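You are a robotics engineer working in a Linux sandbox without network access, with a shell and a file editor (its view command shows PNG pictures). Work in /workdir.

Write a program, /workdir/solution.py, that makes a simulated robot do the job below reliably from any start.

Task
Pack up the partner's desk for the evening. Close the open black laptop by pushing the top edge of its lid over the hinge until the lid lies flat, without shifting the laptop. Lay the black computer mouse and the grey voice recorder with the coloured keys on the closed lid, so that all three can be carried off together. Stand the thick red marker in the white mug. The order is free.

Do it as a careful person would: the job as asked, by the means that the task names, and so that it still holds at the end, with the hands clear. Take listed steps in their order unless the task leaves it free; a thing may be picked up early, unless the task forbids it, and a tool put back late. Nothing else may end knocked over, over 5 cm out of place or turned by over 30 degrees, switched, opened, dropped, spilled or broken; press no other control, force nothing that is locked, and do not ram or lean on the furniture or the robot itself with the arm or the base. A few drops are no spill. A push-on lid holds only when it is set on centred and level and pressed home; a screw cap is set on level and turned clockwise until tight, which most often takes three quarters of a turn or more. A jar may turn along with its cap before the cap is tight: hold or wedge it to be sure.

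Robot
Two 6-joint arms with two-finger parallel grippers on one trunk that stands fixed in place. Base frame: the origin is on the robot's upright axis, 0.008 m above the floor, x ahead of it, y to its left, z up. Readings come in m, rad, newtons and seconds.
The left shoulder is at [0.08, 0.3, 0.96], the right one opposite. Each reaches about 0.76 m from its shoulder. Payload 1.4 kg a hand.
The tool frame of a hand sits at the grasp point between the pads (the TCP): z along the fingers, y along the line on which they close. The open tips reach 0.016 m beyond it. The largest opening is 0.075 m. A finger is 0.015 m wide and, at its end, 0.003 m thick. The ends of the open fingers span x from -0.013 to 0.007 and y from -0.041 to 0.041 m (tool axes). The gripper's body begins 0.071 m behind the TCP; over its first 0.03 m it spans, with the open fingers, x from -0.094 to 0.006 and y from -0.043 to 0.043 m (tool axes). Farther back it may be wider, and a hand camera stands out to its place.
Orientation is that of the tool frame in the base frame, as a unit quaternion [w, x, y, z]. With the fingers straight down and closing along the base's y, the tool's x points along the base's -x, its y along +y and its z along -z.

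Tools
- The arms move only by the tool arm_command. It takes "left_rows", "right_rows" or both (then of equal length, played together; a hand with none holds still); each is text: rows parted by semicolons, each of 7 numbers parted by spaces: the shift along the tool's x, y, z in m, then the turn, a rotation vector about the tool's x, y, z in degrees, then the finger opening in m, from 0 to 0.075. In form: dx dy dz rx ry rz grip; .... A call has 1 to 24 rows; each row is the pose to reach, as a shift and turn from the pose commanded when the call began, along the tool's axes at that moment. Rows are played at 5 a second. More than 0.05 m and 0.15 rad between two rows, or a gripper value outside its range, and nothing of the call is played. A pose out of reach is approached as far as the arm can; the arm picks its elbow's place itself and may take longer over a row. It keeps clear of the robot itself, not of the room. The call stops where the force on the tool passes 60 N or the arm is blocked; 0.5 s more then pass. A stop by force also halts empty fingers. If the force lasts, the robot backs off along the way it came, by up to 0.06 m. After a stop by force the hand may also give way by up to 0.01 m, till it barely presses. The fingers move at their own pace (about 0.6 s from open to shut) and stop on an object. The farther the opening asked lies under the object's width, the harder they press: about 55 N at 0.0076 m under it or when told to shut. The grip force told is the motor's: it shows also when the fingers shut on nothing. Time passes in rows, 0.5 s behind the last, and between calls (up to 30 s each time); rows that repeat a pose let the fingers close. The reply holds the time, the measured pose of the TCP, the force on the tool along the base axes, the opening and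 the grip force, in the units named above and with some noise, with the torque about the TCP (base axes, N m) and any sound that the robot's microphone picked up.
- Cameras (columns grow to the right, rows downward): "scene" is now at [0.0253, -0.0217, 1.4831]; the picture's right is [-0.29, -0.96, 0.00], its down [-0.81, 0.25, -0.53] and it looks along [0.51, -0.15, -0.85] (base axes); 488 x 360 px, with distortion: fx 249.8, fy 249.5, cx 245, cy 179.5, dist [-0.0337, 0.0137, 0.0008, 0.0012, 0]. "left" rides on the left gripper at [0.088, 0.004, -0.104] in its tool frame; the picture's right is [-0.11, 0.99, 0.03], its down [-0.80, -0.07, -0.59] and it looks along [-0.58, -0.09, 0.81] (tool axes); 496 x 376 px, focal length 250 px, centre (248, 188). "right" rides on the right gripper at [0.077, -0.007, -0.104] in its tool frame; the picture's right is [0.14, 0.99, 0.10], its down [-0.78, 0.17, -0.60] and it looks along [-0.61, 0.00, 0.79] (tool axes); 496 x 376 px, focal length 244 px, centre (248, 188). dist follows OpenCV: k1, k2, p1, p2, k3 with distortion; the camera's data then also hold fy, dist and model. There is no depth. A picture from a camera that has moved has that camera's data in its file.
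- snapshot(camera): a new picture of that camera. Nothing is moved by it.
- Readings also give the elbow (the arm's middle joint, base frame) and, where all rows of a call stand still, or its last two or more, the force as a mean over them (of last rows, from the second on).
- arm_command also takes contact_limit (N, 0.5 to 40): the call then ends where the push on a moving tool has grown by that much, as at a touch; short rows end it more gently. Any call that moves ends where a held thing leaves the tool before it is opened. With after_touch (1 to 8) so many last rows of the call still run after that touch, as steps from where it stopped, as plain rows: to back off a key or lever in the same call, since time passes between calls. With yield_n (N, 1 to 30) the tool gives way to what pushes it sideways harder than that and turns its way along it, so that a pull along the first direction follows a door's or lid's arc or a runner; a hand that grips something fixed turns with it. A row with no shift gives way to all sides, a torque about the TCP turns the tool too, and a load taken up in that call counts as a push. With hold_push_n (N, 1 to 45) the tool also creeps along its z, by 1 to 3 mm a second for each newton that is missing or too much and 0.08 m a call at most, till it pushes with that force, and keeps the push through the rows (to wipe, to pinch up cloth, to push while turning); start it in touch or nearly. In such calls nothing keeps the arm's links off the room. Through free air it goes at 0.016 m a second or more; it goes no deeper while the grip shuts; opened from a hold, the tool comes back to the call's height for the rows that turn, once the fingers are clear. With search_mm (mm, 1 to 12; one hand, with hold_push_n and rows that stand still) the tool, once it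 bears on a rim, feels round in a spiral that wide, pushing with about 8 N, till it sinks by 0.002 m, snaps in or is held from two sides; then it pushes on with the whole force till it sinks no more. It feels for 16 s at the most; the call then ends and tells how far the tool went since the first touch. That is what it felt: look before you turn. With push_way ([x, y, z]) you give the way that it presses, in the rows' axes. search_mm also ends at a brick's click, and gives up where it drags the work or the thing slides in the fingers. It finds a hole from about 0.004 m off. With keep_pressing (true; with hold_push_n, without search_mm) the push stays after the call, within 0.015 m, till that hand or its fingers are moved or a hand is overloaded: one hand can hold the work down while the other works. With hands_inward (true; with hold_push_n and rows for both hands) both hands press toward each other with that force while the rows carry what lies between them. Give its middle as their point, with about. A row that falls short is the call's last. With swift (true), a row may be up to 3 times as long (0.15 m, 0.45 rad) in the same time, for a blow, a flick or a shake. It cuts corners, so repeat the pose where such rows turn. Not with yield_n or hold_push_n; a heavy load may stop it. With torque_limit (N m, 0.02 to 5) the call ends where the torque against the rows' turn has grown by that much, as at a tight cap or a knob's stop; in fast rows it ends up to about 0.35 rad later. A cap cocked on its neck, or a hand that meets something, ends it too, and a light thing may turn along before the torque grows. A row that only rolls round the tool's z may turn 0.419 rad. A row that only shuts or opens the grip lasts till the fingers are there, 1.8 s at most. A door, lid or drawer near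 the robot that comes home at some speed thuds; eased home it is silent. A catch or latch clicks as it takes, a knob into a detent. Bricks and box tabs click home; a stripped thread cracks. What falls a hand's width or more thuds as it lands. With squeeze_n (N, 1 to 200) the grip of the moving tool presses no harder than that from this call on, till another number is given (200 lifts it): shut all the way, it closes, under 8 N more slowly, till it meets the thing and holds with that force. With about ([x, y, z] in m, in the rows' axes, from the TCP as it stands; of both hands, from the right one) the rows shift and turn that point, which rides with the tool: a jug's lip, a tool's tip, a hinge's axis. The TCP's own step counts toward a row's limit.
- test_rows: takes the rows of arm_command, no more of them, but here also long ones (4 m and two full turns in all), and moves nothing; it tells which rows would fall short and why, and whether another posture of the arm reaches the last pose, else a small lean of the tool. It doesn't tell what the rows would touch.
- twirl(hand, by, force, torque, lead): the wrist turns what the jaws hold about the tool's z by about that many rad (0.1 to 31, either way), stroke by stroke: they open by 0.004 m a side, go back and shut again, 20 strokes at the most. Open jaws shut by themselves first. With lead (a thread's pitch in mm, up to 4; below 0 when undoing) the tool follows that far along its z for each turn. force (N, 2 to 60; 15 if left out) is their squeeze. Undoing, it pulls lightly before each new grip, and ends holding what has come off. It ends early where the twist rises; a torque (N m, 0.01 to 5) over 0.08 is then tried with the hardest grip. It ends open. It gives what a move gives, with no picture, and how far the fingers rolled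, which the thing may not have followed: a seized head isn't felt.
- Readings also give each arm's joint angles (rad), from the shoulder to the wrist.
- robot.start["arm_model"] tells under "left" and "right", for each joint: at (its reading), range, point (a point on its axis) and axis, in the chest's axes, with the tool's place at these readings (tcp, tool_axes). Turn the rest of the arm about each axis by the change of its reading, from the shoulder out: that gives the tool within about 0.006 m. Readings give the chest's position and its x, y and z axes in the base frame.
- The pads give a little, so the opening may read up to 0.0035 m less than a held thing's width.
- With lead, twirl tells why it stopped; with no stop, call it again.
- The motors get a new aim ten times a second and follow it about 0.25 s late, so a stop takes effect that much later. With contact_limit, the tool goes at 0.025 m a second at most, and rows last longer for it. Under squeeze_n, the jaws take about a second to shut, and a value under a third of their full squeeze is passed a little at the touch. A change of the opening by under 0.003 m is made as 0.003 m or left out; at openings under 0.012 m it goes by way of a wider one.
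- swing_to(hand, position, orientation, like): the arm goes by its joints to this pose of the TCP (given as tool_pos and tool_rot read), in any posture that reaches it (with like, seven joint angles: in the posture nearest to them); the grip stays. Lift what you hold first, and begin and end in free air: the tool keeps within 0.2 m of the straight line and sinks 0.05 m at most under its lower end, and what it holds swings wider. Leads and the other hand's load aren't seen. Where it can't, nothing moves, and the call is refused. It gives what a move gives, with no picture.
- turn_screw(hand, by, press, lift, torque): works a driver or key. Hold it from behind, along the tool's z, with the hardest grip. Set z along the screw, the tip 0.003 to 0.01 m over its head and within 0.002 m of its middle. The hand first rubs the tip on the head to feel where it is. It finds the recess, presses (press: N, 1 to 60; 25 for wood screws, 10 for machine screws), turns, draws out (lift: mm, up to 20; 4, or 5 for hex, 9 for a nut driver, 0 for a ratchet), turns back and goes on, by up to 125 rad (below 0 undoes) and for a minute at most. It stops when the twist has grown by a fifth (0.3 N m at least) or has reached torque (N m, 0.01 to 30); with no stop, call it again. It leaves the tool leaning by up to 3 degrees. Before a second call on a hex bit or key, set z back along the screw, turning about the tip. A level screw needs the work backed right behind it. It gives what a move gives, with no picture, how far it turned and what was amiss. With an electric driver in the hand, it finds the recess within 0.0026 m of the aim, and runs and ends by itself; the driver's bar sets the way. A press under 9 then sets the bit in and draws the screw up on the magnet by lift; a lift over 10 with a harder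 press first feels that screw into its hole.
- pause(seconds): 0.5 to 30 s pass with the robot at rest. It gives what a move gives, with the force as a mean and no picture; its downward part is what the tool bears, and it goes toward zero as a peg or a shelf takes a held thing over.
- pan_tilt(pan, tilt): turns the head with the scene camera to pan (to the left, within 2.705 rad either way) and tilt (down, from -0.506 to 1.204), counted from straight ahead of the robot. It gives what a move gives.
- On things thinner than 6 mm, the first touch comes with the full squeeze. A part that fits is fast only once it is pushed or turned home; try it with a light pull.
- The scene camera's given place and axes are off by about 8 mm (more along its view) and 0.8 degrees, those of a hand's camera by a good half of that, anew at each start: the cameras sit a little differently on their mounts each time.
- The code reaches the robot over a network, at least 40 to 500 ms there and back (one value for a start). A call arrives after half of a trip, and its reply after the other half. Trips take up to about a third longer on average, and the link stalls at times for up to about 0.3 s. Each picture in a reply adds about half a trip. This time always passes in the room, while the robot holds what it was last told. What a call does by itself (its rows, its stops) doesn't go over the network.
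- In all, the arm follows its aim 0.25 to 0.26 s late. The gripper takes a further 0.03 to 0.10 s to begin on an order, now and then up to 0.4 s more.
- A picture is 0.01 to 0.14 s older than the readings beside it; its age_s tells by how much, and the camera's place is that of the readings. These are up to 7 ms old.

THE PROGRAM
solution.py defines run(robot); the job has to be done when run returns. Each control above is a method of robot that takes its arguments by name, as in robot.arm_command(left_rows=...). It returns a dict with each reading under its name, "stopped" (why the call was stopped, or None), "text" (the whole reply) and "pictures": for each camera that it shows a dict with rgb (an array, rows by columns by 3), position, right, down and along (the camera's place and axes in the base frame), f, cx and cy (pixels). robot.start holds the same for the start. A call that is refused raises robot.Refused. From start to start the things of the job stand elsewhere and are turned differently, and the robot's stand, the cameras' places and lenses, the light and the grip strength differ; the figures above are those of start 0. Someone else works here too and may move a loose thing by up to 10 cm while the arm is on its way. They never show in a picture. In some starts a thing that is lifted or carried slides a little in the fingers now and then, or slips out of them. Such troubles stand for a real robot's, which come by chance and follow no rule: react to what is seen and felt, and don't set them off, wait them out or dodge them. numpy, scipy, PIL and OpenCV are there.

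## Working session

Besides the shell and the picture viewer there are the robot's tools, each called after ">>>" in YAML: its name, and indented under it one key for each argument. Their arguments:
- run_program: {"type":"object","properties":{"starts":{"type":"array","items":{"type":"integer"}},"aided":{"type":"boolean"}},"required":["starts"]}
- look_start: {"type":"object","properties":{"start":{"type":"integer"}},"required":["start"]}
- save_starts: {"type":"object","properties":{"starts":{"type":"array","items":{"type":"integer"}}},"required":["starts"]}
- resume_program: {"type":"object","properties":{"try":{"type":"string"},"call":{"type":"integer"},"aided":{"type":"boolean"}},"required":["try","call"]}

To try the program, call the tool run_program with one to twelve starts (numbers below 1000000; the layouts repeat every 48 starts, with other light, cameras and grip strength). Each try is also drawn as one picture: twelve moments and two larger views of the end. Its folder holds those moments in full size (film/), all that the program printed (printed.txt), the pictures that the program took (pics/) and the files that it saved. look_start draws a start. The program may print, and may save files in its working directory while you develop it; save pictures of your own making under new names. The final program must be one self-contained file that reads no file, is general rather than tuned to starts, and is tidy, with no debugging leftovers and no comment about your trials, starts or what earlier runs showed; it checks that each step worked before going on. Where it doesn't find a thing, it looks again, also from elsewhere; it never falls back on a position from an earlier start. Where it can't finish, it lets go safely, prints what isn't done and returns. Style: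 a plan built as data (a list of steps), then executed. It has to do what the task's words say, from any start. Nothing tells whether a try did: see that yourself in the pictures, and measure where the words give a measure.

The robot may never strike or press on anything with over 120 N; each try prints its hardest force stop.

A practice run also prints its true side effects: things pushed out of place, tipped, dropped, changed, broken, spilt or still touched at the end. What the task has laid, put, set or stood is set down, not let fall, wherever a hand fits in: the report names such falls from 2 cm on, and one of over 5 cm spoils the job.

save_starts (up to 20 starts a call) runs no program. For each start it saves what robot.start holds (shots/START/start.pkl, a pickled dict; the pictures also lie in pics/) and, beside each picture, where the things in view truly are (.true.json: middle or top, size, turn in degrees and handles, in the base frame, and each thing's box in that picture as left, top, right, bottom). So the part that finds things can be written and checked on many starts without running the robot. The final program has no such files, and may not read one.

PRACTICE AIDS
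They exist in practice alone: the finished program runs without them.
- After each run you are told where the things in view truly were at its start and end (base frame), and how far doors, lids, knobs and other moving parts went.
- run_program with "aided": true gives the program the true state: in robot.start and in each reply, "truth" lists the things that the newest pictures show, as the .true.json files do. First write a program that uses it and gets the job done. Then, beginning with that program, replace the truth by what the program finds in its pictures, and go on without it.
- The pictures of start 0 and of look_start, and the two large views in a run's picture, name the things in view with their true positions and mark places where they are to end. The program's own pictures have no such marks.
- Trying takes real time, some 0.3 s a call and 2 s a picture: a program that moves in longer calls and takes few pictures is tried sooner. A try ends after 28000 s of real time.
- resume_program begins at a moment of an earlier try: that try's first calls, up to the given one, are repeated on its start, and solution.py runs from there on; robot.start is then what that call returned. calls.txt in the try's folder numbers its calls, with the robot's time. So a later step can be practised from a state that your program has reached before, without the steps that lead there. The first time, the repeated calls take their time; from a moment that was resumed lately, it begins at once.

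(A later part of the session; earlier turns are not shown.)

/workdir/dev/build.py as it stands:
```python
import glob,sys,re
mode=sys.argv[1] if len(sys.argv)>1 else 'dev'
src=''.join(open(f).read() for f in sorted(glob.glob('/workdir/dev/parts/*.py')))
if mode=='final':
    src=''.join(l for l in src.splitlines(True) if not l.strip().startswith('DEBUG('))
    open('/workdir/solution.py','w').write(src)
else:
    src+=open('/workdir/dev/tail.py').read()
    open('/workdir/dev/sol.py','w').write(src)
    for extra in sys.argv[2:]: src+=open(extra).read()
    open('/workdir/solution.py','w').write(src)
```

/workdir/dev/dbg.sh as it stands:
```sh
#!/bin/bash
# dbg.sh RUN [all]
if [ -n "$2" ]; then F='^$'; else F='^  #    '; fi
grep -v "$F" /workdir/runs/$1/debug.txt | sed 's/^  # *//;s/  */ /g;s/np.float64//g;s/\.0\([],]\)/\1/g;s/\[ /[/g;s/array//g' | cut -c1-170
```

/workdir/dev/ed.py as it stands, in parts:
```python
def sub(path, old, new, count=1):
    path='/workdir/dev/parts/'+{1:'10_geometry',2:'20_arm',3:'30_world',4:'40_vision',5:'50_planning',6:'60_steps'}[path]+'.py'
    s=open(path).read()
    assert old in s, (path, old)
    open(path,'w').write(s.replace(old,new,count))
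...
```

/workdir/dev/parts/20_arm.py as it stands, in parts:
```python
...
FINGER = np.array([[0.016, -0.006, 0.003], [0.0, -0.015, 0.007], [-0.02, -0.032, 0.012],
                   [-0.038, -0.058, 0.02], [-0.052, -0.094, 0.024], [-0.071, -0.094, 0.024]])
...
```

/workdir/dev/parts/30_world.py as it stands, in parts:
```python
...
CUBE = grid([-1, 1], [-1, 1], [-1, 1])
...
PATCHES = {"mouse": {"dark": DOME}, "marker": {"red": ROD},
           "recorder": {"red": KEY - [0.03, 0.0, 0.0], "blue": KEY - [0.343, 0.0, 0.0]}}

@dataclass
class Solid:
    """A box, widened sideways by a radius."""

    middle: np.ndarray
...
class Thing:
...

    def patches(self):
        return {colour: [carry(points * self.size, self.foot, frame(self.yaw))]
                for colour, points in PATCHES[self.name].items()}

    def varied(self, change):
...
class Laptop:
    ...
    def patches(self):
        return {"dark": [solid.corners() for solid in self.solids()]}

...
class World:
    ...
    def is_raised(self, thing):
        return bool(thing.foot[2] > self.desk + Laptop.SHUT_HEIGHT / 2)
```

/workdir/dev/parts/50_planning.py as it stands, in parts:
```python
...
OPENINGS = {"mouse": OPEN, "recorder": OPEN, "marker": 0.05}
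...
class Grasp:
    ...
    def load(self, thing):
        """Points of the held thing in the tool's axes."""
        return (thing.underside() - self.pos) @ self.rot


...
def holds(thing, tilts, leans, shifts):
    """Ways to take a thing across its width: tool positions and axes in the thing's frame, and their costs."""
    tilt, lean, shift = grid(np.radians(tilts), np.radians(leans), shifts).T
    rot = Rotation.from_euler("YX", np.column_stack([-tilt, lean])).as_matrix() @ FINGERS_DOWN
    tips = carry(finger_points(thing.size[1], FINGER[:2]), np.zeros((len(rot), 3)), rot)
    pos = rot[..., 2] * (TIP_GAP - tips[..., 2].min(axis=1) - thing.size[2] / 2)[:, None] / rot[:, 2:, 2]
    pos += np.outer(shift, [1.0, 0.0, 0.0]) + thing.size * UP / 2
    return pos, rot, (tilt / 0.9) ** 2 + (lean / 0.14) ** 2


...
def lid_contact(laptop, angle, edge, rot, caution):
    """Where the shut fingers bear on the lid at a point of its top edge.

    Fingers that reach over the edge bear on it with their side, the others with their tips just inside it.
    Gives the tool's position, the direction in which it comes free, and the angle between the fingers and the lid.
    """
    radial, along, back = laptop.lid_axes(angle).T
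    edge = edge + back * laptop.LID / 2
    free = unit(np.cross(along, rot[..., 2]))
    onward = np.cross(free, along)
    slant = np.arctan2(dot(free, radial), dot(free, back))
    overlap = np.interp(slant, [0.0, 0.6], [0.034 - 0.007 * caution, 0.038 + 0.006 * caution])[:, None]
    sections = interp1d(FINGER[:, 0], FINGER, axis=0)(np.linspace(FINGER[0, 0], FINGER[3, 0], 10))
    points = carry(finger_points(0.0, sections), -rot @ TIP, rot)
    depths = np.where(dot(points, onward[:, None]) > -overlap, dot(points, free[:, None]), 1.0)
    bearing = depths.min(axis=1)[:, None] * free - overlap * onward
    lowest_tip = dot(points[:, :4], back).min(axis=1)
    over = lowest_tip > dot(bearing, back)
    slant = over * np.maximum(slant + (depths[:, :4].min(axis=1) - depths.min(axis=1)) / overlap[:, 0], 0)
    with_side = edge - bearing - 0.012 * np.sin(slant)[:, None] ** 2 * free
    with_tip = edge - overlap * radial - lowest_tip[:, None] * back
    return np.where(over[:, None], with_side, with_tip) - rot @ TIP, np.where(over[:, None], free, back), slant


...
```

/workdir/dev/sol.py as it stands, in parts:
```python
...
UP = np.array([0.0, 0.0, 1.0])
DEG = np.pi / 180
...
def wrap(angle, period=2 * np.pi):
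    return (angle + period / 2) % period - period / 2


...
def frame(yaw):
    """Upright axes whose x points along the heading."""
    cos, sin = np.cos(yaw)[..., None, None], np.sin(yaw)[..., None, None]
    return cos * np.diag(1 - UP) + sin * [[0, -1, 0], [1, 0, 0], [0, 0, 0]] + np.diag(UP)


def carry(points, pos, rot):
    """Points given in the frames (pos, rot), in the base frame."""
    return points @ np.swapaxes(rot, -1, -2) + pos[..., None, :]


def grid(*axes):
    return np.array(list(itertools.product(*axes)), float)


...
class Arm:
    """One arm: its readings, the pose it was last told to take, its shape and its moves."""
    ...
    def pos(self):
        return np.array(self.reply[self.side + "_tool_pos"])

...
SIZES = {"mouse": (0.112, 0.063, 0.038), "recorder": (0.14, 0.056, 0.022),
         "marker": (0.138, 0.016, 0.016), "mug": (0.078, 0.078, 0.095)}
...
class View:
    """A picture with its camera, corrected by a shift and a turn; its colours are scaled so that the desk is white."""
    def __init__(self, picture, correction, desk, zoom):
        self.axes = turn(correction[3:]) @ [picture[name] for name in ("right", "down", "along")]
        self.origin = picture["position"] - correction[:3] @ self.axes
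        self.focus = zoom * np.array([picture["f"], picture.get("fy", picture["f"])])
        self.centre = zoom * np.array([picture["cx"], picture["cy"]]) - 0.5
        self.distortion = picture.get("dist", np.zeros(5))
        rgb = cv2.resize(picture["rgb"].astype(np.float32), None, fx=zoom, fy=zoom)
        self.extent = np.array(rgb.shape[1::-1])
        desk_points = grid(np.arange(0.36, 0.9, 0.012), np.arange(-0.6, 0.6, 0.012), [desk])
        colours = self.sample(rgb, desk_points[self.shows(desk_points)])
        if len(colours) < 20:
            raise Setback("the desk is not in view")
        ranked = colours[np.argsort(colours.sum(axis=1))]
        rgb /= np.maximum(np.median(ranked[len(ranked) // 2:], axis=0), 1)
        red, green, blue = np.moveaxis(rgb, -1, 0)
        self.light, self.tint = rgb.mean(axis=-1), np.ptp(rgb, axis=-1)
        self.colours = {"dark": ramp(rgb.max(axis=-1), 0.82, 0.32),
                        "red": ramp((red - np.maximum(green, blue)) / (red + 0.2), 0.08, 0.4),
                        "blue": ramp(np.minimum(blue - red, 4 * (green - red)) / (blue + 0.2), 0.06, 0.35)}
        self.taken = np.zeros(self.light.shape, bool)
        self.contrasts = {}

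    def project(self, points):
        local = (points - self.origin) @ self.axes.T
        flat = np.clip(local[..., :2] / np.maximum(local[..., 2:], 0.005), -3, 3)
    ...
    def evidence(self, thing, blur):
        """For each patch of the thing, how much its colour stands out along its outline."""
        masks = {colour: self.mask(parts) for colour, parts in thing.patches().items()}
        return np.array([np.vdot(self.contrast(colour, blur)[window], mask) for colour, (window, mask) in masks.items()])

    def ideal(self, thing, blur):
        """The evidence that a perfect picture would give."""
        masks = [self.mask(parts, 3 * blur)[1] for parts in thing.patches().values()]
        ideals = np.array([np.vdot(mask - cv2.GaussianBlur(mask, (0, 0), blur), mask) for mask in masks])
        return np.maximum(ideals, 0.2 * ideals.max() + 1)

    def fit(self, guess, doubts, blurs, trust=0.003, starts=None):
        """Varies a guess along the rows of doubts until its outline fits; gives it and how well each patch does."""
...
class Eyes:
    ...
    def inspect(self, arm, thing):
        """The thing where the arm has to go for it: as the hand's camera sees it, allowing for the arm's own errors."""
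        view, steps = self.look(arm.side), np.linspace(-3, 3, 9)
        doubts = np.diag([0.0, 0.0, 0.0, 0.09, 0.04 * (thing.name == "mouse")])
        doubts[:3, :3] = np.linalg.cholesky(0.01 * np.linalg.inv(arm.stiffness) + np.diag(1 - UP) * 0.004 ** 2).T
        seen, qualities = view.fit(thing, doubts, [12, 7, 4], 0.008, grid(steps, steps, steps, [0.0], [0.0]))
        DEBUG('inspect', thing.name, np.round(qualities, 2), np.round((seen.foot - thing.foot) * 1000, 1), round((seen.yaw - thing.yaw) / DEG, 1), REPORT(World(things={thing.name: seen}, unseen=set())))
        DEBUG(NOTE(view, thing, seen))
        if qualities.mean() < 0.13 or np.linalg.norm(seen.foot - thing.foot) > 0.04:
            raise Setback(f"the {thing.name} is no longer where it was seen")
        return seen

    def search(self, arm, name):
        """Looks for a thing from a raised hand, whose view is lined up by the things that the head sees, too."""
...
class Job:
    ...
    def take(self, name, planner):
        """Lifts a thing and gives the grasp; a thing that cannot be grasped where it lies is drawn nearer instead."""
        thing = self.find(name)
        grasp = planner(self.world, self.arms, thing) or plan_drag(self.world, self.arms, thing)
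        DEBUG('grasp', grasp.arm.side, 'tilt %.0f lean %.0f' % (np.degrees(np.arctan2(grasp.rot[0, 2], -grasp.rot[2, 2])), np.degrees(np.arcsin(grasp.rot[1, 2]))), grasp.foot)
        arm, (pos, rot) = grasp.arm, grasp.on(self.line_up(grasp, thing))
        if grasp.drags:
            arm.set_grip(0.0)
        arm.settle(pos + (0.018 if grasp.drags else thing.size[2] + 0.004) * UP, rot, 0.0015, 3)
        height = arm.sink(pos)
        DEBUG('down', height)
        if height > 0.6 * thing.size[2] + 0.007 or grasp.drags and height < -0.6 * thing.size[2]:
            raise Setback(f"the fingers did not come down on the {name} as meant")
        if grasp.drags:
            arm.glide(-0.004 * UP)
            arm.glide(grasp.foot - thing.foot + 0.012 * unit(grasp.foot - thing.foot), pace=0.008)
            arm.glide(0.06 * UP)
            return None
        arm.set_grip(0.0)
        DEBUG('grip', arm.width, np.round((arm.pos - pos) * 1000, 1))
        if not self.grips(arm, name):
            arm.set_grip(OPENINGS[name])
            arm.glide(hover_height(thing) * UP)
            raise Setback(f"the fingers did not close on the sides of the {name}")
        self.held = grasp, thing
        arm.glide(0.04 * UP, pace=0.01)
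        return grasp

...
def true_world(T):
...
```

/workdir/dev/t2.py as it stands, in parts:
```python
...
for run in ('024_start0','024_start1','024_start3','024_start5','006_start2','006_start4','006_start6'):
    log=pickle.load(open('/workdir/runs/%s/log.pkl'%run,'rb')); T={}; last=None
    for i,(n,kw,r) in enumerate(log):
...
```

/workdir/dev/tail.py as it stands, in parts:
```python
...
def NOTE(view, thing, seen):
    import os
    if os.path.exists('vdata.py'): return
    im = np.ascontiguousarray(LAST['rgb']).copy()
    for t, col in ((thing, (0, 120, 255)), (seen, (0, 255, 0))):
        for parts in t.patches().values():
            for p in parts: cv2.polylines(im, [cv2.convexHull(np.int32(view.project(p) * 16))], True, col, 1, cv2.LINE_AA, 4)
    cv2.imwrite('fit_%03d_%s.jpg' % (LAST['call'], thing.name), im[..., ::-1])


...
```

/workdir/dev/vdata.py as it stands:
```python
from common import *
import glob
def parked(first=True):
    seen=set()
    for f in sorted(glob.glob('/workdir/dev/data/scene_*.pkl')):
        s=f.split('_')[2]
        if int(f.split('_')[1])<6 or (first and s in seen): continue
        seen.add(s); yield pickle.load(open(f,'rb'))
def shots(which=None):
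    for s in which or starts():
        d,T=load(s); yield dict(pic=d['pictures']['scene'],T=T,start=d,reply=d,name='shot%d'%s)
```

```bash
cd /workdir/dev && ./dbg.sh 026_start16 a | grep -v 'cand\|snap\|sink\|red in' | sed -n '8,110p' | awk '/lay the voice/{exit} {print}' | cut -c1-130
```

```text
touch cost right 1.8163 [0.48 -0.484] pitch 90
tip right right [4.2 -0.8 0. ]
desk 0.7453 [0.744, 0.839]
tip scene right [-4. -5.2 0. ]
survey L(2,7,1|1 a102.5/105.0) rec(1,3,1|1) mug(1,5,1|0) mar(3,0,1|0) mou(0,4,1|-2)
STEP shut the laptop
plan right 1.0954 [20.3 38.55 0.55]
held [2. -4. 7.] [0.3 -0.3 -9.1]
miss -0.0008
held [2. -2. 4.] [1.8 0.1 -13.8]
lid 103 [-1. 1.] [-4. 0. -3.] 1 105.0
held [1. -2. 1.] [3.4 0.2 -18.1]
lid 103 [-2. 1.] [-4. -0. -8.] 2 105.0
held [2. -0. 0.] [6.4 0.4 -20.2]
lid 103 [-3. 2.] [-10. -0. -13.] 3 104.9
held [4. 1. 1.] [9.3 0.1 -19.9]
lid 102 [-6. 2.] [-13. -0. -16.] 4 104.9
held [7. 2. 1.] [8.6 0.6 -18.9]
lid 102 [-6. 3.] [-11. -0. -17.] 5 104.8
lid 102 [-5. 3.] [-12. -0. -18.] 6 104.8
held [7. 2. 1.] [8.6 0.6 -18.9]
lid 102 [-5. 3.] [-12. -0. -17.] 7 104.7
harder 25 [-7. 0. -2.] [21.8, -1.8, 11.4] 104.6
harder 29 [-122. -8. -149.] [-1.6, -0.4, -3.5] 104.4
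lid 43 [-6. 3.] [0. -0. 0.] 0 104.4
Setback: the fingers slipped off the lid
survey L(2,7,1|0 a101.8/104.4) rec(0,3,1|1) mug(1,5,1|0) mar(4,1,1|-0) mou(0,4,1|-2)
STEP shut the laptop
plan right 1.2156 [18.98 37.81 0.55]
held [1. -3. 8.] [-0. 0.2 -8.4]
miss 0.0042
lid 102 [-1. 2.] [-3. -0. -1.] 0 104.4
held [0. -1. 4.] [2.2 0.2 -14.3]
lid 102 [-1. 2.] [-3. 0. -5.] 1 104.4
held [-0. 0. -1.] [4.5 0.2 -18.6]
lid 102 [-0. 3.] [-6. 0. -9.] 2 104.4
held [2. 0. 2.] [7.4 -0.4 -18.9]
lid 102 [-4. 3.] [-11. -0. -13.] 3 104.3
held [3. 1. 2.] [10. -0.8 -18.9]
lid 102 [-6. 3.] [-11. 0. -16.] 4 104.3
lid 102 [-6. 3.] [-11. 0. -16.] 5 104.2
held [4. 1. 2.] [9.7 -0.6 -18.6]
lid 102 [-6. 3.] [-11. -0. -15.] 6 104.2
harder 23 [-3. -0. -2.] [23.7, -0.4, 8] 103.7
harder 27 [-14. -1. -1.] [22.2, -3.6, 11.1] 101.6
harder 31 [-30. 1. 1.] [22.6, -2.3, 12.1] 97.6
call 129 ['stopped in row 8 (right hand): the arm was blocked (hand on something outside); the commanded pose is now the measured 
Setback: stopped in row 8 (right hand): the arm was blocked (hand on something outside); the commanded pose is now the measured on
survey L(3,2,1|-0 a91.0/92.9) rec(0,3,1|1) mug(1,5,1|0) mar(2,1,1|0) mou(0,4,1|-2)
STEP shut the laptop
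plan right 1.601 [33.12 46.97 0.55]
held [-4. 0. 2.] [2.5 -1.4 -8.1]
miss 0.0146
lid 91 [3. 4.] [-1. 0. -2.] 0 92.9
held [-4. 2. -0.] [4.8 -1.4 -15. ]
lid 91 [3. 3.] [-4. -0. -4.] 0 92.8
lid 89 [2. 2.] [-5. -1. -5.] 0 92.8
lid 86 [2. 1.] [-4. -1. -4.] 0 92.8
lid 85 [2. -2.] [-3. 1. -9.] 0 92.8
held [-6. 4. -4.] [7.5 -0.9 -24.2]
lid 85 [5. -1.] [-4. 1. -13.] 1 92.7
held [-7. 5. -12.] [9.5 -0.9 -29.9]
lid 85 [4. -2.] [-5. 1. -17.] 2 92.6
held [-7. 6. -12.] [10.9 -0.7 -31.8]
lid 85 [3. -2.] [-6. 1. -21.] 3 92.4
held [-6. 7. -12.] [12.7 -0.8 -31.7]
lid 85 [3. -3.] [-6. 0. -21.] 4 92.0
lid 85 [2. -2.] [-6. 0. -20.] 5 91.9
held [-5. 7. -12.] [15.1 -1.1 -31.8]
harder 25 [-19. 1. -6.] [19.8, -1.4, 9.5] 86.0
harder 29 [-44. 3. -11.] [18.9, -2.7, 10.9] 80.3
harder 33 [-73. 4. -19.] [16.3, -7, 14.8] 73.2
lid 71 [2. -2.] [-0. 1. -2.] 0 72.8
held [-6. 4. -6.] [8.4 -0.9 -26.7]
lid 70 [-10. -1.] [1. 1. -9.] 0 72.8
held [-5. 3. -3.] [7.2 -1.3 -22.3]
lid 70 [-5. -0.] [0. 1. -12.] 1 72.7
lid 70 [-5. -0.] [-1. 1. -14.] 2 72.7
held [-7. 5. -11.] [9.2 -0.9 -29.1]
lid 69 [-5. -0.] [-1. 1. -17.] 3 72.6
lid 69 [-6. -0.] [-1. 1. -20.] 4 72.5
held [-7. 6. -12.] [11.5 -0.9 -31.9]
lid 69 [-7. -0.] [-1. 1. -20.] 5 72.4
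lid 68 [-7. 0.] [-1. 1. -19.] 6 72.3
held [-6. 6. -12.] [13.3 -0.9 -31.8]
lid 69 [-8. 0.] [-1. 1. -20.] 7 72.2
harder 24 [-19. 1. -8.] [18.3, -1.6, 14.1] 67.5
call 221 ["right hand out of reach, approached as far as the arm can: row 8 (row 8: the arm would meet the robot's body; short by 
Setback: the right arm did not get to where it was sent
survey L(3,2,1|-0 a59.5/60.5) rec(0,3,1|1) mug(1,5,1|0) mar(1,1,1|0) mou(1,5,1|-4)
STEP shut the laptop
plan right 0.6898 [26.27 39.51 0. ]
held [-2. -5. 1.] [1.7 -0.5 -6.9]
miss 0.0016
lid 60 [-4. 1.] [-0. 0. -3.] 1 60.5
held [-2. -3. -1.] [0.7 -0.1 -12.3]
lid 60 [-5. 1.] [-0. 0. -6.] 2 60.4
lid 60 [-5. 0.] [-2. -0. -9.] 3 60.4
held [-3. -3. -4.] [0.8 0. -18.3]
lid 60 [-5. 1.] [-3. -0. -12.] 4 60.3
lid 60 [-5. 1.] [-4. -0. -14.] 5 60.3
held [-6. -3. -6.] [0.9 0.5 -24.1]
lid 59 [-5. 1.] [-5. -1. -16.] 0 60.1
```

```bash
cd /workdir/dev && ./dbg.sh 026_start5 a | grep -v 'cand\|red in' | awk '/lay the mouse/{p=1} p{print; n++} n>24{exit}' | cut -c1-130; ls ../runs/026_start5/ | tr '\n' ' '; python3 - <<'E'
import pickle,numpy as np
log=pickle.load(open('/workdir/runs/026_start5/log.pkl','rb'))
last=None
for i,(n,kw,r) in enumerate(log):
    for t in r.get('truth',[]):
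        if t['name']=='computer mouse':
            s=(tuple(np.round(t['centre'],3)),round(t['yaw']))
            if s!=last: print(i,n,[float(x) for x in s[0]],s[1],t['size']); last=s
E
```

```text
STEP lay the mouse on the lid
transfer cost 3.9999 pick 3.4043 best pick 3.4043
grasp left tilt 45 lean -12 [0.425 -0.247 0.778]
snap 279 left
inspect mouse [0.4] [-0.6 -7.5 6.7] -1.9 mou(-3,-6,7|-3)
snap 282 left
inspect mouse [0.36] [1.1 -9.1 3. ] -0.8 mou(-1,-8,3|-2)
snap 284 left
inspect mouse [0.36] [5.1 -7.4 0.6] -1.4 mou(3,-6,1|-2)
sink [0.1 -0.7 34.5] 0
sink [1.3 -2.1 29.3] 7
sink [3.8 -2.6 27.3] 17
sink [5. -4.3 22.6] 24
down 0.0226
grip 0.0 [8.6 -5. 26.5]
Setback: the fingers did not close on the sides of the mouse
snap 298 scene
snap 300 scene
snap 302 scene
survey L(1,2,0|1 a0.0/-0.0) rec(1,3,0|3) mug(-3,1,0|64) mar(-11,2,0|-0) mou(-1,2,0|0) unseen {'recorder'}
STEP lay the mouse on the lid
drag cost -0.4392 2.0092 pitch 33 shift [-139. 80.]
grasp left tilt 56 lean -16 [0.5493 0.0809 0.754 ]
snap 308 left
inspect mouse [0.09] [13.3 1.3 24.6] -0.8 mou(-7,64,25|11)
calls.txt debug.txt film film.png fit_241_recorder.jpg fit_244_recorder.jpg fit_246_recorder.jpg fit_279_mouse.jpg fit_282_mouse.jpg fit_284_mouse.jpg fit_308_mouse.jpg fit_319_mouse.jpg fit_322_mouse.jpg fit_325_mouse.jpg fit_349_mouse.jpg fit_353_mouse.jpg fit_356_mouse.jpg fit_391_marker.jpg fit_394_marker.jpg fit_396_marker.jpg log.pkl pics printed.txt solution.py 0 start [0.67, 0.046, 0.771] 107 [0.064, 0.106, 0.035]
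289 arm_command [0.671, 0.045, 0.772] 106 [0.064, 0.106, 0.035]
290 arm_command [0.672, 0.043, 0.771] 104 [0.064, 0.106, 0.035]
291 arm_command [0.673, 0.042, 0.772] 102 [0.064, 0.106, 0.035]
292 arm_command [0.686, 0.014, 0.772] 84 [0.064, 0.106, 0.035]
293 arm_command [0.689, -0.001, 0.771] 87 [0.064, 0.106, 0.035]
305 arm_command [0.708, -0.062, 0.771] 75 [0.064, 0.106, 0.035]
332 arm_command [0.71, -0.062, 0.772] 75 [0.064, 0.106, 0.035]
333 arm_command [0.71, -0.062, 0.771] 75 [0.064, 0.106, 0.035]
335 arm_command [0.583, 0.014, 0.771] 74 [0.064, 0.106, 0.035]
336 arm_command [0.582, 0.013, 0.771] 74 [0.064, 0.106, 0.035]
366 arm_command [0.585, 0.01, 0.772] 73 [0.064, 0.106, 0.035]
367 arm_command [0.572, 0.001, 0.773] 73 [0.064, 0.106, 0.035]
368 arm_command [0.569, -0.13, 0.864] 66 [0.064, 0.106, 0.035]
369 arm_command [0.44, -0.304, 0.835] 57 [0.064, 0.106, 0.035]
370 arm_command [0.441, -0.304, 0.823] 57 [0.064, 0.106, 0.035]
371 arm_command [0.44, -0.306, 0.812] 57 [0.064, 0.106, 0.035]
372 arm_command [0.441, -0.306, 0.807] 57 [0.064, 0.106, 0.035]
373 arm_command [0.442, -0.306, 0.803] 57 [0.064, 0.106, 0.035]
374 arm_command [0.441, -0.306, 0.798] 57 [0.064, 0.106, 0.035]
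375 arm_command [0.441, -0.306, 0.796] 57 [0.064, 0.106, 0.035]
376 arm_command [0.443, -0.306, 0.796] 57 [0.064, 0.106, 0.035]
377 arm_command [0.449, -0.306, 0.796] 56 [0.064, 0.106, 0.035]
378 arm_command [0.45, -0.306, 0.796] 56 [0.064, 0.106, 0.035]
```

```bash
cd /workdir/runs && python3 -c "
import cv2,glob,numpy as np
f=['026_start5/fit_%s_mouse.jpg'%x for x in (279,284,308)]
ims=[cv2.imread(x) for x in f]
cv2.imwrite('/tmp/a.png',np.hstack(ims[:3]))"
```

```text
(no output)
```

View /tmp/a.png

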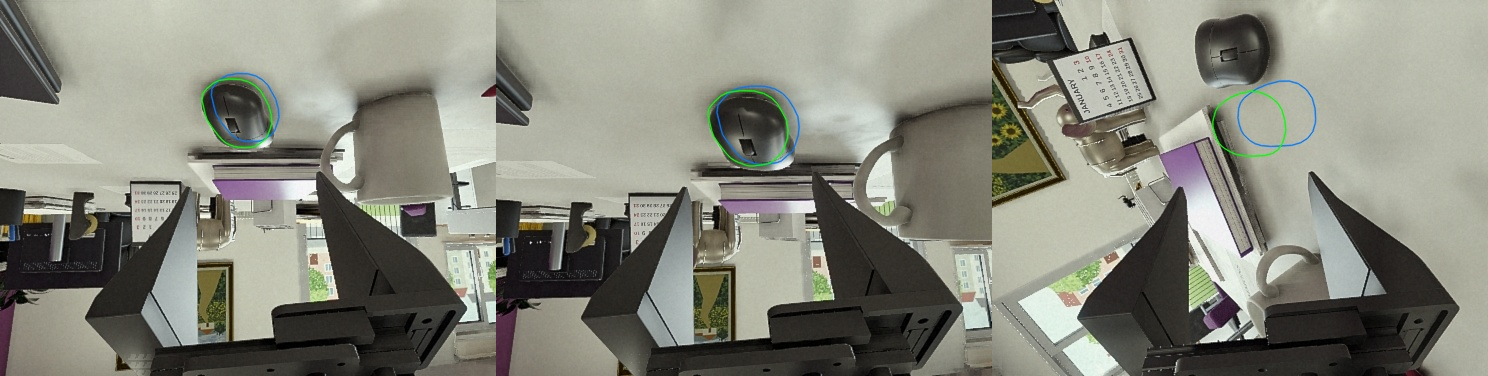

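```bash
cd /workdir/dev && cat ed.py && python3 - <<'E'
from ed import *
sub(5,'''    return pos, rot, (tilt / 0.9) ** 2 + (lean / 0.14) ** 2
''','''    spare = OPENINGS[thing.name] - thing.size[1] - 2 * np.abs(lean) * thing.size[2]
    return pos, rot, (tilt / 0.9) ** 2 + (lean / 0.14) ** 2 + np.where((spare < 0) & (lean != 0), np.inf, 0.0)
''')
sub(5,'0.038 + 0.006 * caution','0.048 + 0.003 * caution')
sub(5,'np.linspace(FINGER[0, 0], FINGER[3, 0], 10)','np.linspace(FINGER[0, 0], FINGER[4, 0], 12)')
sub(6,'if height > 0.6 * thing.size[2] + 0.007 or','if height > 0.017 or')
sub(3,'''    def patches(self):
        return {colour: [carry(points * self.size, self.foot, frame(self.yaw))]
                for colour, points in PATCHES[self.name].items()}
''','''    def patches(self, close):
        shapes = {**PATCHES[self.name], **(CLOSE_PATCHES.get(self.name, {}) if close else {})}
        return {colour: [carry(points * self.size, self.foot, frame(self.yaw))] for colour, points in shapes.items()}
''')
sub(3,'''

@dataclass
class Solid:''','''# Patches that only help from close by.
CLOSE_PATCHES = {"recorder": {"dark": CUBE * [0.49, 0.48, 0.5] + UP / 2}}


@dataclass
class Solid:''')
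sub(3,'''    def patches(self):
        return {"dark"''','''    def patches(self, close):
        return {"dark"''')
sub(4,'''        self.contrasts = {}

    def project''','''        self.contrasts = {}
        self.close = False

    def project''')
sub(4,'for colour, parts in thing.patches().items()}','for colour, parts in thing.patches(self.close).items()}')
sub(4,'for parts in thing.patches().values()]','for parts in thing.patches(self.close).values()]')
sub(4,'''        doubts = np.diag([0.0, 0.0, 0.0, 0.09, 0.04''','''        view.close = not self.world.is_raised(thing)
        doubts = np.diag([0.0, 0.0, 0.0, 0.09, 0.04''')
sub(4,'if qualities.mean() < 0.13 or','if qualities.sum() < 0.14 * np.sqrt(len(qualities)) or')
E
sed -i 's/t.patches().values()/t.patches(view.close).values()/' tail.py; grep -n "CLOSE_PATCHES" -B3 parts/30_world.py | head -20; python3 build.py dev; cat feas.py | head -40
```

```text
def sub(path, old, new, count=1):
    path='/workdir/dev/parts/'+{1:'10_geometry',2:'20_arm',3:'30_world',4:'40_vision',5:'50_planning',6:'60_steps'}[path]+'.py'
    s=open(path).read()
    assert old in s, (path, old)
    open(path,'w').write(s.replace(old,new,count))
def between(path, a, b, new):
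    path='/workdir/dev/parts/'+{1:'10_geometry',2:'20_arm',3:'30_world',4:'40_vision',5:'50_planning',6:'60_steps'}[path]+'.py'
    s=open(path).read(); i=s.index(a); j=s.index(b,i) if b else len(s)
    open(path,'w').write(s[:i]+new+s[j:])
18-PATCHES = {"mouse": {"dark": DOME}, "marker": {"red": ROD},
19-           "recorder": {"red": KEY - [0.03, 0.0, 0.0], "blue": KEY - [0.343, 0.0, 0.0]}}
20-# Patches that only help from close by.
21:CLOSE_PATCHES = {"recorder": {"dark": CUBE * [0.49, 0.48, 0.5] + UP / 2}}
--
74-        return carry(DOME[24:48] * self.size, self.foot, frame(self.yaw))
75-
76-    def patches(self, close):
77:        shapes = {**PATCHES[self.name], **(CLOSE_PATCHES.get(self.name, {}) if close else {})}
from common import *
import sol,time,sys
from sol import *
class Rb: pass
def setup(s):
    d,T=load(s); r=Rb(); r.start=d
    arms=[Arm(r,'left'),Arm(r,'right')]; w=true_world(T); arms[0].other,arms[1].other=arms[::-1]
    g=grid(np.arange(0.3,0.8,0.024),np.arange(-0.3,0.4,0.024),[w.desk])
    w.bare=g[g[:,0]>min(w.things['recorder'].foot[0],w.things['marker'].foot[0])-0.02]
    return arms,w
def desc(g):
    z=g.rot[:,2]; return '%s t%.0f l%.0f'%(g.arm.side[0],np.degrees(np.arctan2(z[0],-z[2])),np.degrees(np.arcsin(z[1])))
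if __name__=='__main__':
  out=[]
  sol.DEBUG=lambda *a: out.append(' '.join('%.1f'%x if np.ndim(x)==0 else str(x) for x in a[1:2]+a[(2 if a[0].startswith('drag') else 9):] if not isinstance(x,str)))
  for s in [int(a) for a in sys.argv[1:]] or starts():
    arms,w=setup(s); t=time.time(); out.clear()
    for a in arms:
        path=route(World(),a,a.rest); gaps=clearance(*a.spheres(path,OPEN),w.solids()[1:]); out.append('%d/%d'%(gaps[0]*1000,gaps.min()*1000))
    w.laptop.angle=0
    for n in ['recorder','mouse','marker']:
        for i in range(4):
            try: g=(plan_marker_grasp if n=='marker' else plan_transfer)(w,arms,w.things[n]) or plan_drag(w,arms,w.things[n])
            except Setback as e: out.append(str(e)); break
            if g.drags: w.things[n]=replace(w.things[n],foot=g.foot); out.append(n[:3]+' DRAG'); continue
            if n=='marker': out.append('mar '+desc(g)); break
            w.things[n]=replace(w.things[n],foot=g.foot,yaw=g.yaw)
            out.append(n[:3]+' '+desc(g)+(' |' if g.foot[2]>w.desk+0.01 else ' RELAY'))
            if g.foot[2]>w.desk+0.01: break
    print(s,'%.0fs'%(time.time()-t),' '.join(out),flush=True)
```

```bash
cd /workdir/dev && cat > vt6.py <<'E'
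"""replay hand-camera recorder fits with and without the body patch (guess = truth + noise)"""
import sys,glob,pickle,re
import sol
from sol import *
sol.DEBUG=lambda *a: None
class Rb: pass
rng=np.random.default_rng(0)
for run in sys.argv[1:]:
    log=pickle.load(open('/workdir/runs/%s/log.pkl'%run,'rb'))
    r=Rb(); r.start=log[0][2]
    for f in sorted(glob.glob('/workdir/runs/%s/fit_*_recorder.jpg'%run)):
        i=int(re.search(r'fit_(\d+)',f).group(1)); T={}
        for n,kw,rep in log[:i+1]: T.update({t['name']:t for t in rep.get('truth',[])})
        w=true_world(T); side=log[i][1]['camera']; arm=Arm(r,side)
        arm.reply=[rep for n,kw,rep in log[:i] if side+'_tool_pos' in rep][-1]
        t=w.things['recorder']; t=replace(t,size=np.array(SIZES['recorder']))
        out=[]
        for close in (False,True):
            view=View(log[i][2]['pictures'][side],np.zeros(6),w.desk,1); view.close=close
            doubts=np.diag([0,0,0,0.09,0.0]); doubts[:3,:3]=np.linalg.cholesky(0.01*np.linalg.inv(arm.stiffness)+np.diag(1-UP)*0.004**2).T
            st=np.linspace(-3,3,9)
            best=None
            for flip in (0,np.pi):
                g=replace(t,yaw=t.yaw+flip+0.08)
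                seen,q=view.fit(g,doubts,[12,7,4],0.008,grid(st,st,st,[0.],[0.]))
                if best is None or q.sum()>best[1].sum(): best=seen,q,g
            seen,q,g=best
            far=view.fit(replace(g,foot=g.foot+frame(g.yaw)@[0,0.075,0]),doubts,[12,7,4],0.008,grid(st,st,st,[0.],[0.]))
            out.append('%s %s %4.0f far %.2f/%d'%(np.round(q,2),np.round((seen.foot-t.foot)*1000).astype(int),wrap(seen.yaw-t.yaw,np.pi)/DEG,far[1].sum(),1000*np.linalg.norm(far[0].foot-g.foot-frame(g.yaw)@[0,0.075,0])))
        print(run[4:],i,' | '.join(out))
E
python3 vt6.py 026_start0 026_start3 026_start5 026_start16 | head -30
```

```text
start0 132 [0.23 0.27] [  1 -13 -15]    2 far 0.19/25 | [0.21 0.24 0.21] [ -2 -17 -13]   -1 far 0.18/24
start0 134 [0.04 0.21] [  3  -8 -11]    6 far 0.18/25 | [0.06 0.08 0.15] [ -4 -15  -7]    1 far 0.14/17
start0 144 [0.31 0.33] [  0 -11 -14]    4 far 0.18/30 | [0.27 0.25 0.24] [ -6 -13 -10]    1 far 0.05/4
start0 147 [0.1 0.2] [  2  -9 -10]    0 far 0.17/29 | [0.09 0.12 0.15] [ -1 -11  -8]    1 far 0.11/19
start0 149 [0.12 0.26] [ 2 -9 -8]   -0 far 0.15/19 | [0.1  0.21 0.15] [  0 -10  -7]    0 far 0.12/17
start3 142 [0.41 0.13] [5 0 1]    3 far -0.00/0 | [0.39 0.14 0.27] [2 0 3]    1 far 0.01/1
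start3 144 [0.34 0.17] [2 3 2]    4 far -0.00/0 | [0.33 0.14 0.28] [2 3 2]    1 far 0.00/1
start3 149 [0.41 0.09] [6 4 1]    1 far -0.00/0 | [0.35 0.07 0.27] [5 1 3]   -0 far 0.03/5
start3 171 [0.52 0.18] [ 6  1 -1]    4 far -0.00/0 | [0.47 0.17 0.3 ] [4 0 1]    1 far -0.01/0
start3 173 [0.5  0.18] [6 2 0]    3 far -0.00/0 | [0.45 0.18 0.31] [4 2 1]    1 far -0.01/2
start3 175 [0.43 0.09] [5 2 1]    2 far -0.00/0 | [0.39 0.08 0.3 ] [4 3 0]    1 far -0.00/2
start5 241 [0.63 0.41] [ 4  5 12]    4 far -0.00/0 | [0.63 0.4  0.21] [ 6  3 11]    2 far -0.01/6
start5 244 [0.66 0.34] [ 4 -5  5]    4 far -0.00/0 | [0.65 0.33 0.18] [6 2 7]    1 far 0.01/6
start5 246 [0.61 0.31] [2 3 8]    5 far -0.00/0 | [0.61 0.3  0.12] [2 3 7]    6 far 0.01/2
start16 349 [0.63 0.55] [5 5 0]    1 far 0.00/0 | [0.62 0.56 0.25] [ 5  4 -1]    1 far 0.01/5
start16 352 [0.55 0.53] [3 3 1]    2 far 0.00/0 | [0.54 0.53 0.18] [3 3 1]    2 far 0.01/5
start16 354 [0.53 0.53] [4 2 0]    3 far 0.00/0 | [0.51 0.55 0.14] [3 3 0]    3 far 0.02/7
```

```bash
cd /workdir/dev && python3 build.py dev && timeout 500 python3 feas.py 0 2 4 5 6 12 14 15 18 19 20 26 | cut -c1-170
```

```text
0 1s 150/150 130/78 0.5 rec r t38 l0 | -0.4 2.1 33.0 [-155.   41.] mou DRAG 1.2 mou l t38 l0 | 2.4 mar l t0 l-6
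2 0s 124/124 67/67 1.2 rec r t38 l0 | -1.0 1.4 65.0 [-139.  -80.] mou DRAG 1.3 mou r t38 l-6 | 0.6 mar l t0 l0
4 1s 135/135 95/95 0.5 rec r t38 l0 | 3.8 mou l t38 l0 RELAY 0.5 mou r t38 l0 | 0.6 mar l t0 l0
5 1s 136/136 76/76 0.6 rec l t38 l0 | -0.4 1.4 32.0 [-155.   41.] mou DRAG 0.5 mou r t38 l0 | 6.4 mar l t-30 l12
6 1s 125/125 98/63 0.3 rec r t22 l0 | -1.0 1.0 63.0 [-130.    0.] mou DRAG 0.7 mou r t30 l0 | 0.6 mar l t0 l0
12 1s 95/95 44/44 0.7 rec l t30 l0 | -1.1 0.8 73.0 [-97. -26.] mou DRAG 2.0 mou r t38 l0 | 0.6 mar l t0 l0
14 1s 122/122 46/46 0.9 rec r t30 l-6 | 5.8 mou l t-8 l-12 | 0.6 mar l t0 l0
15 1s 141/141 15/15 9.0 rec l t8 l-12 RELAY 1.8 rec r t38 l0 | -0.4 2.2 34.0 [-68. -18.] mou DRAG 5.8 mou l t38 l0 RELAY 1.3 mou r t38 l0 | 0.5 mar l t7 l0
18 1s 107/107 23/21 0.5 rec r t30 l0 | -1.0 1.1 65.0 [-100.    0.] mou DRAG 2.9 mou l t22 l0 RELAY 0.0 mou r t0 l0 | 0.6 mar l t0 l0
19 0s 152/152 138/128 0.8 rec r t38 l0 | 0.1 4.8 18.0 [-160.    0.] mou DRAG 1.9 mou r t45 l-6 | 0.6 mar l t0 l0
20 1s 28/28 53/53 3.4 rec r t45 l6 | 6.1 mou l t0 l-6 RELAY 0.6 mou r t30 l0 | 0.6 mar l t0 l0
26 1s 121/121 111/111 0.5 rec l t38 l0 | -1.0 1.5 62.0 [-97.  26.] mou DRAG 4.0 mou l t0 l6 RELAY 0.8 mou r t45 l0 | 0.6 mar l t0 l0
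```

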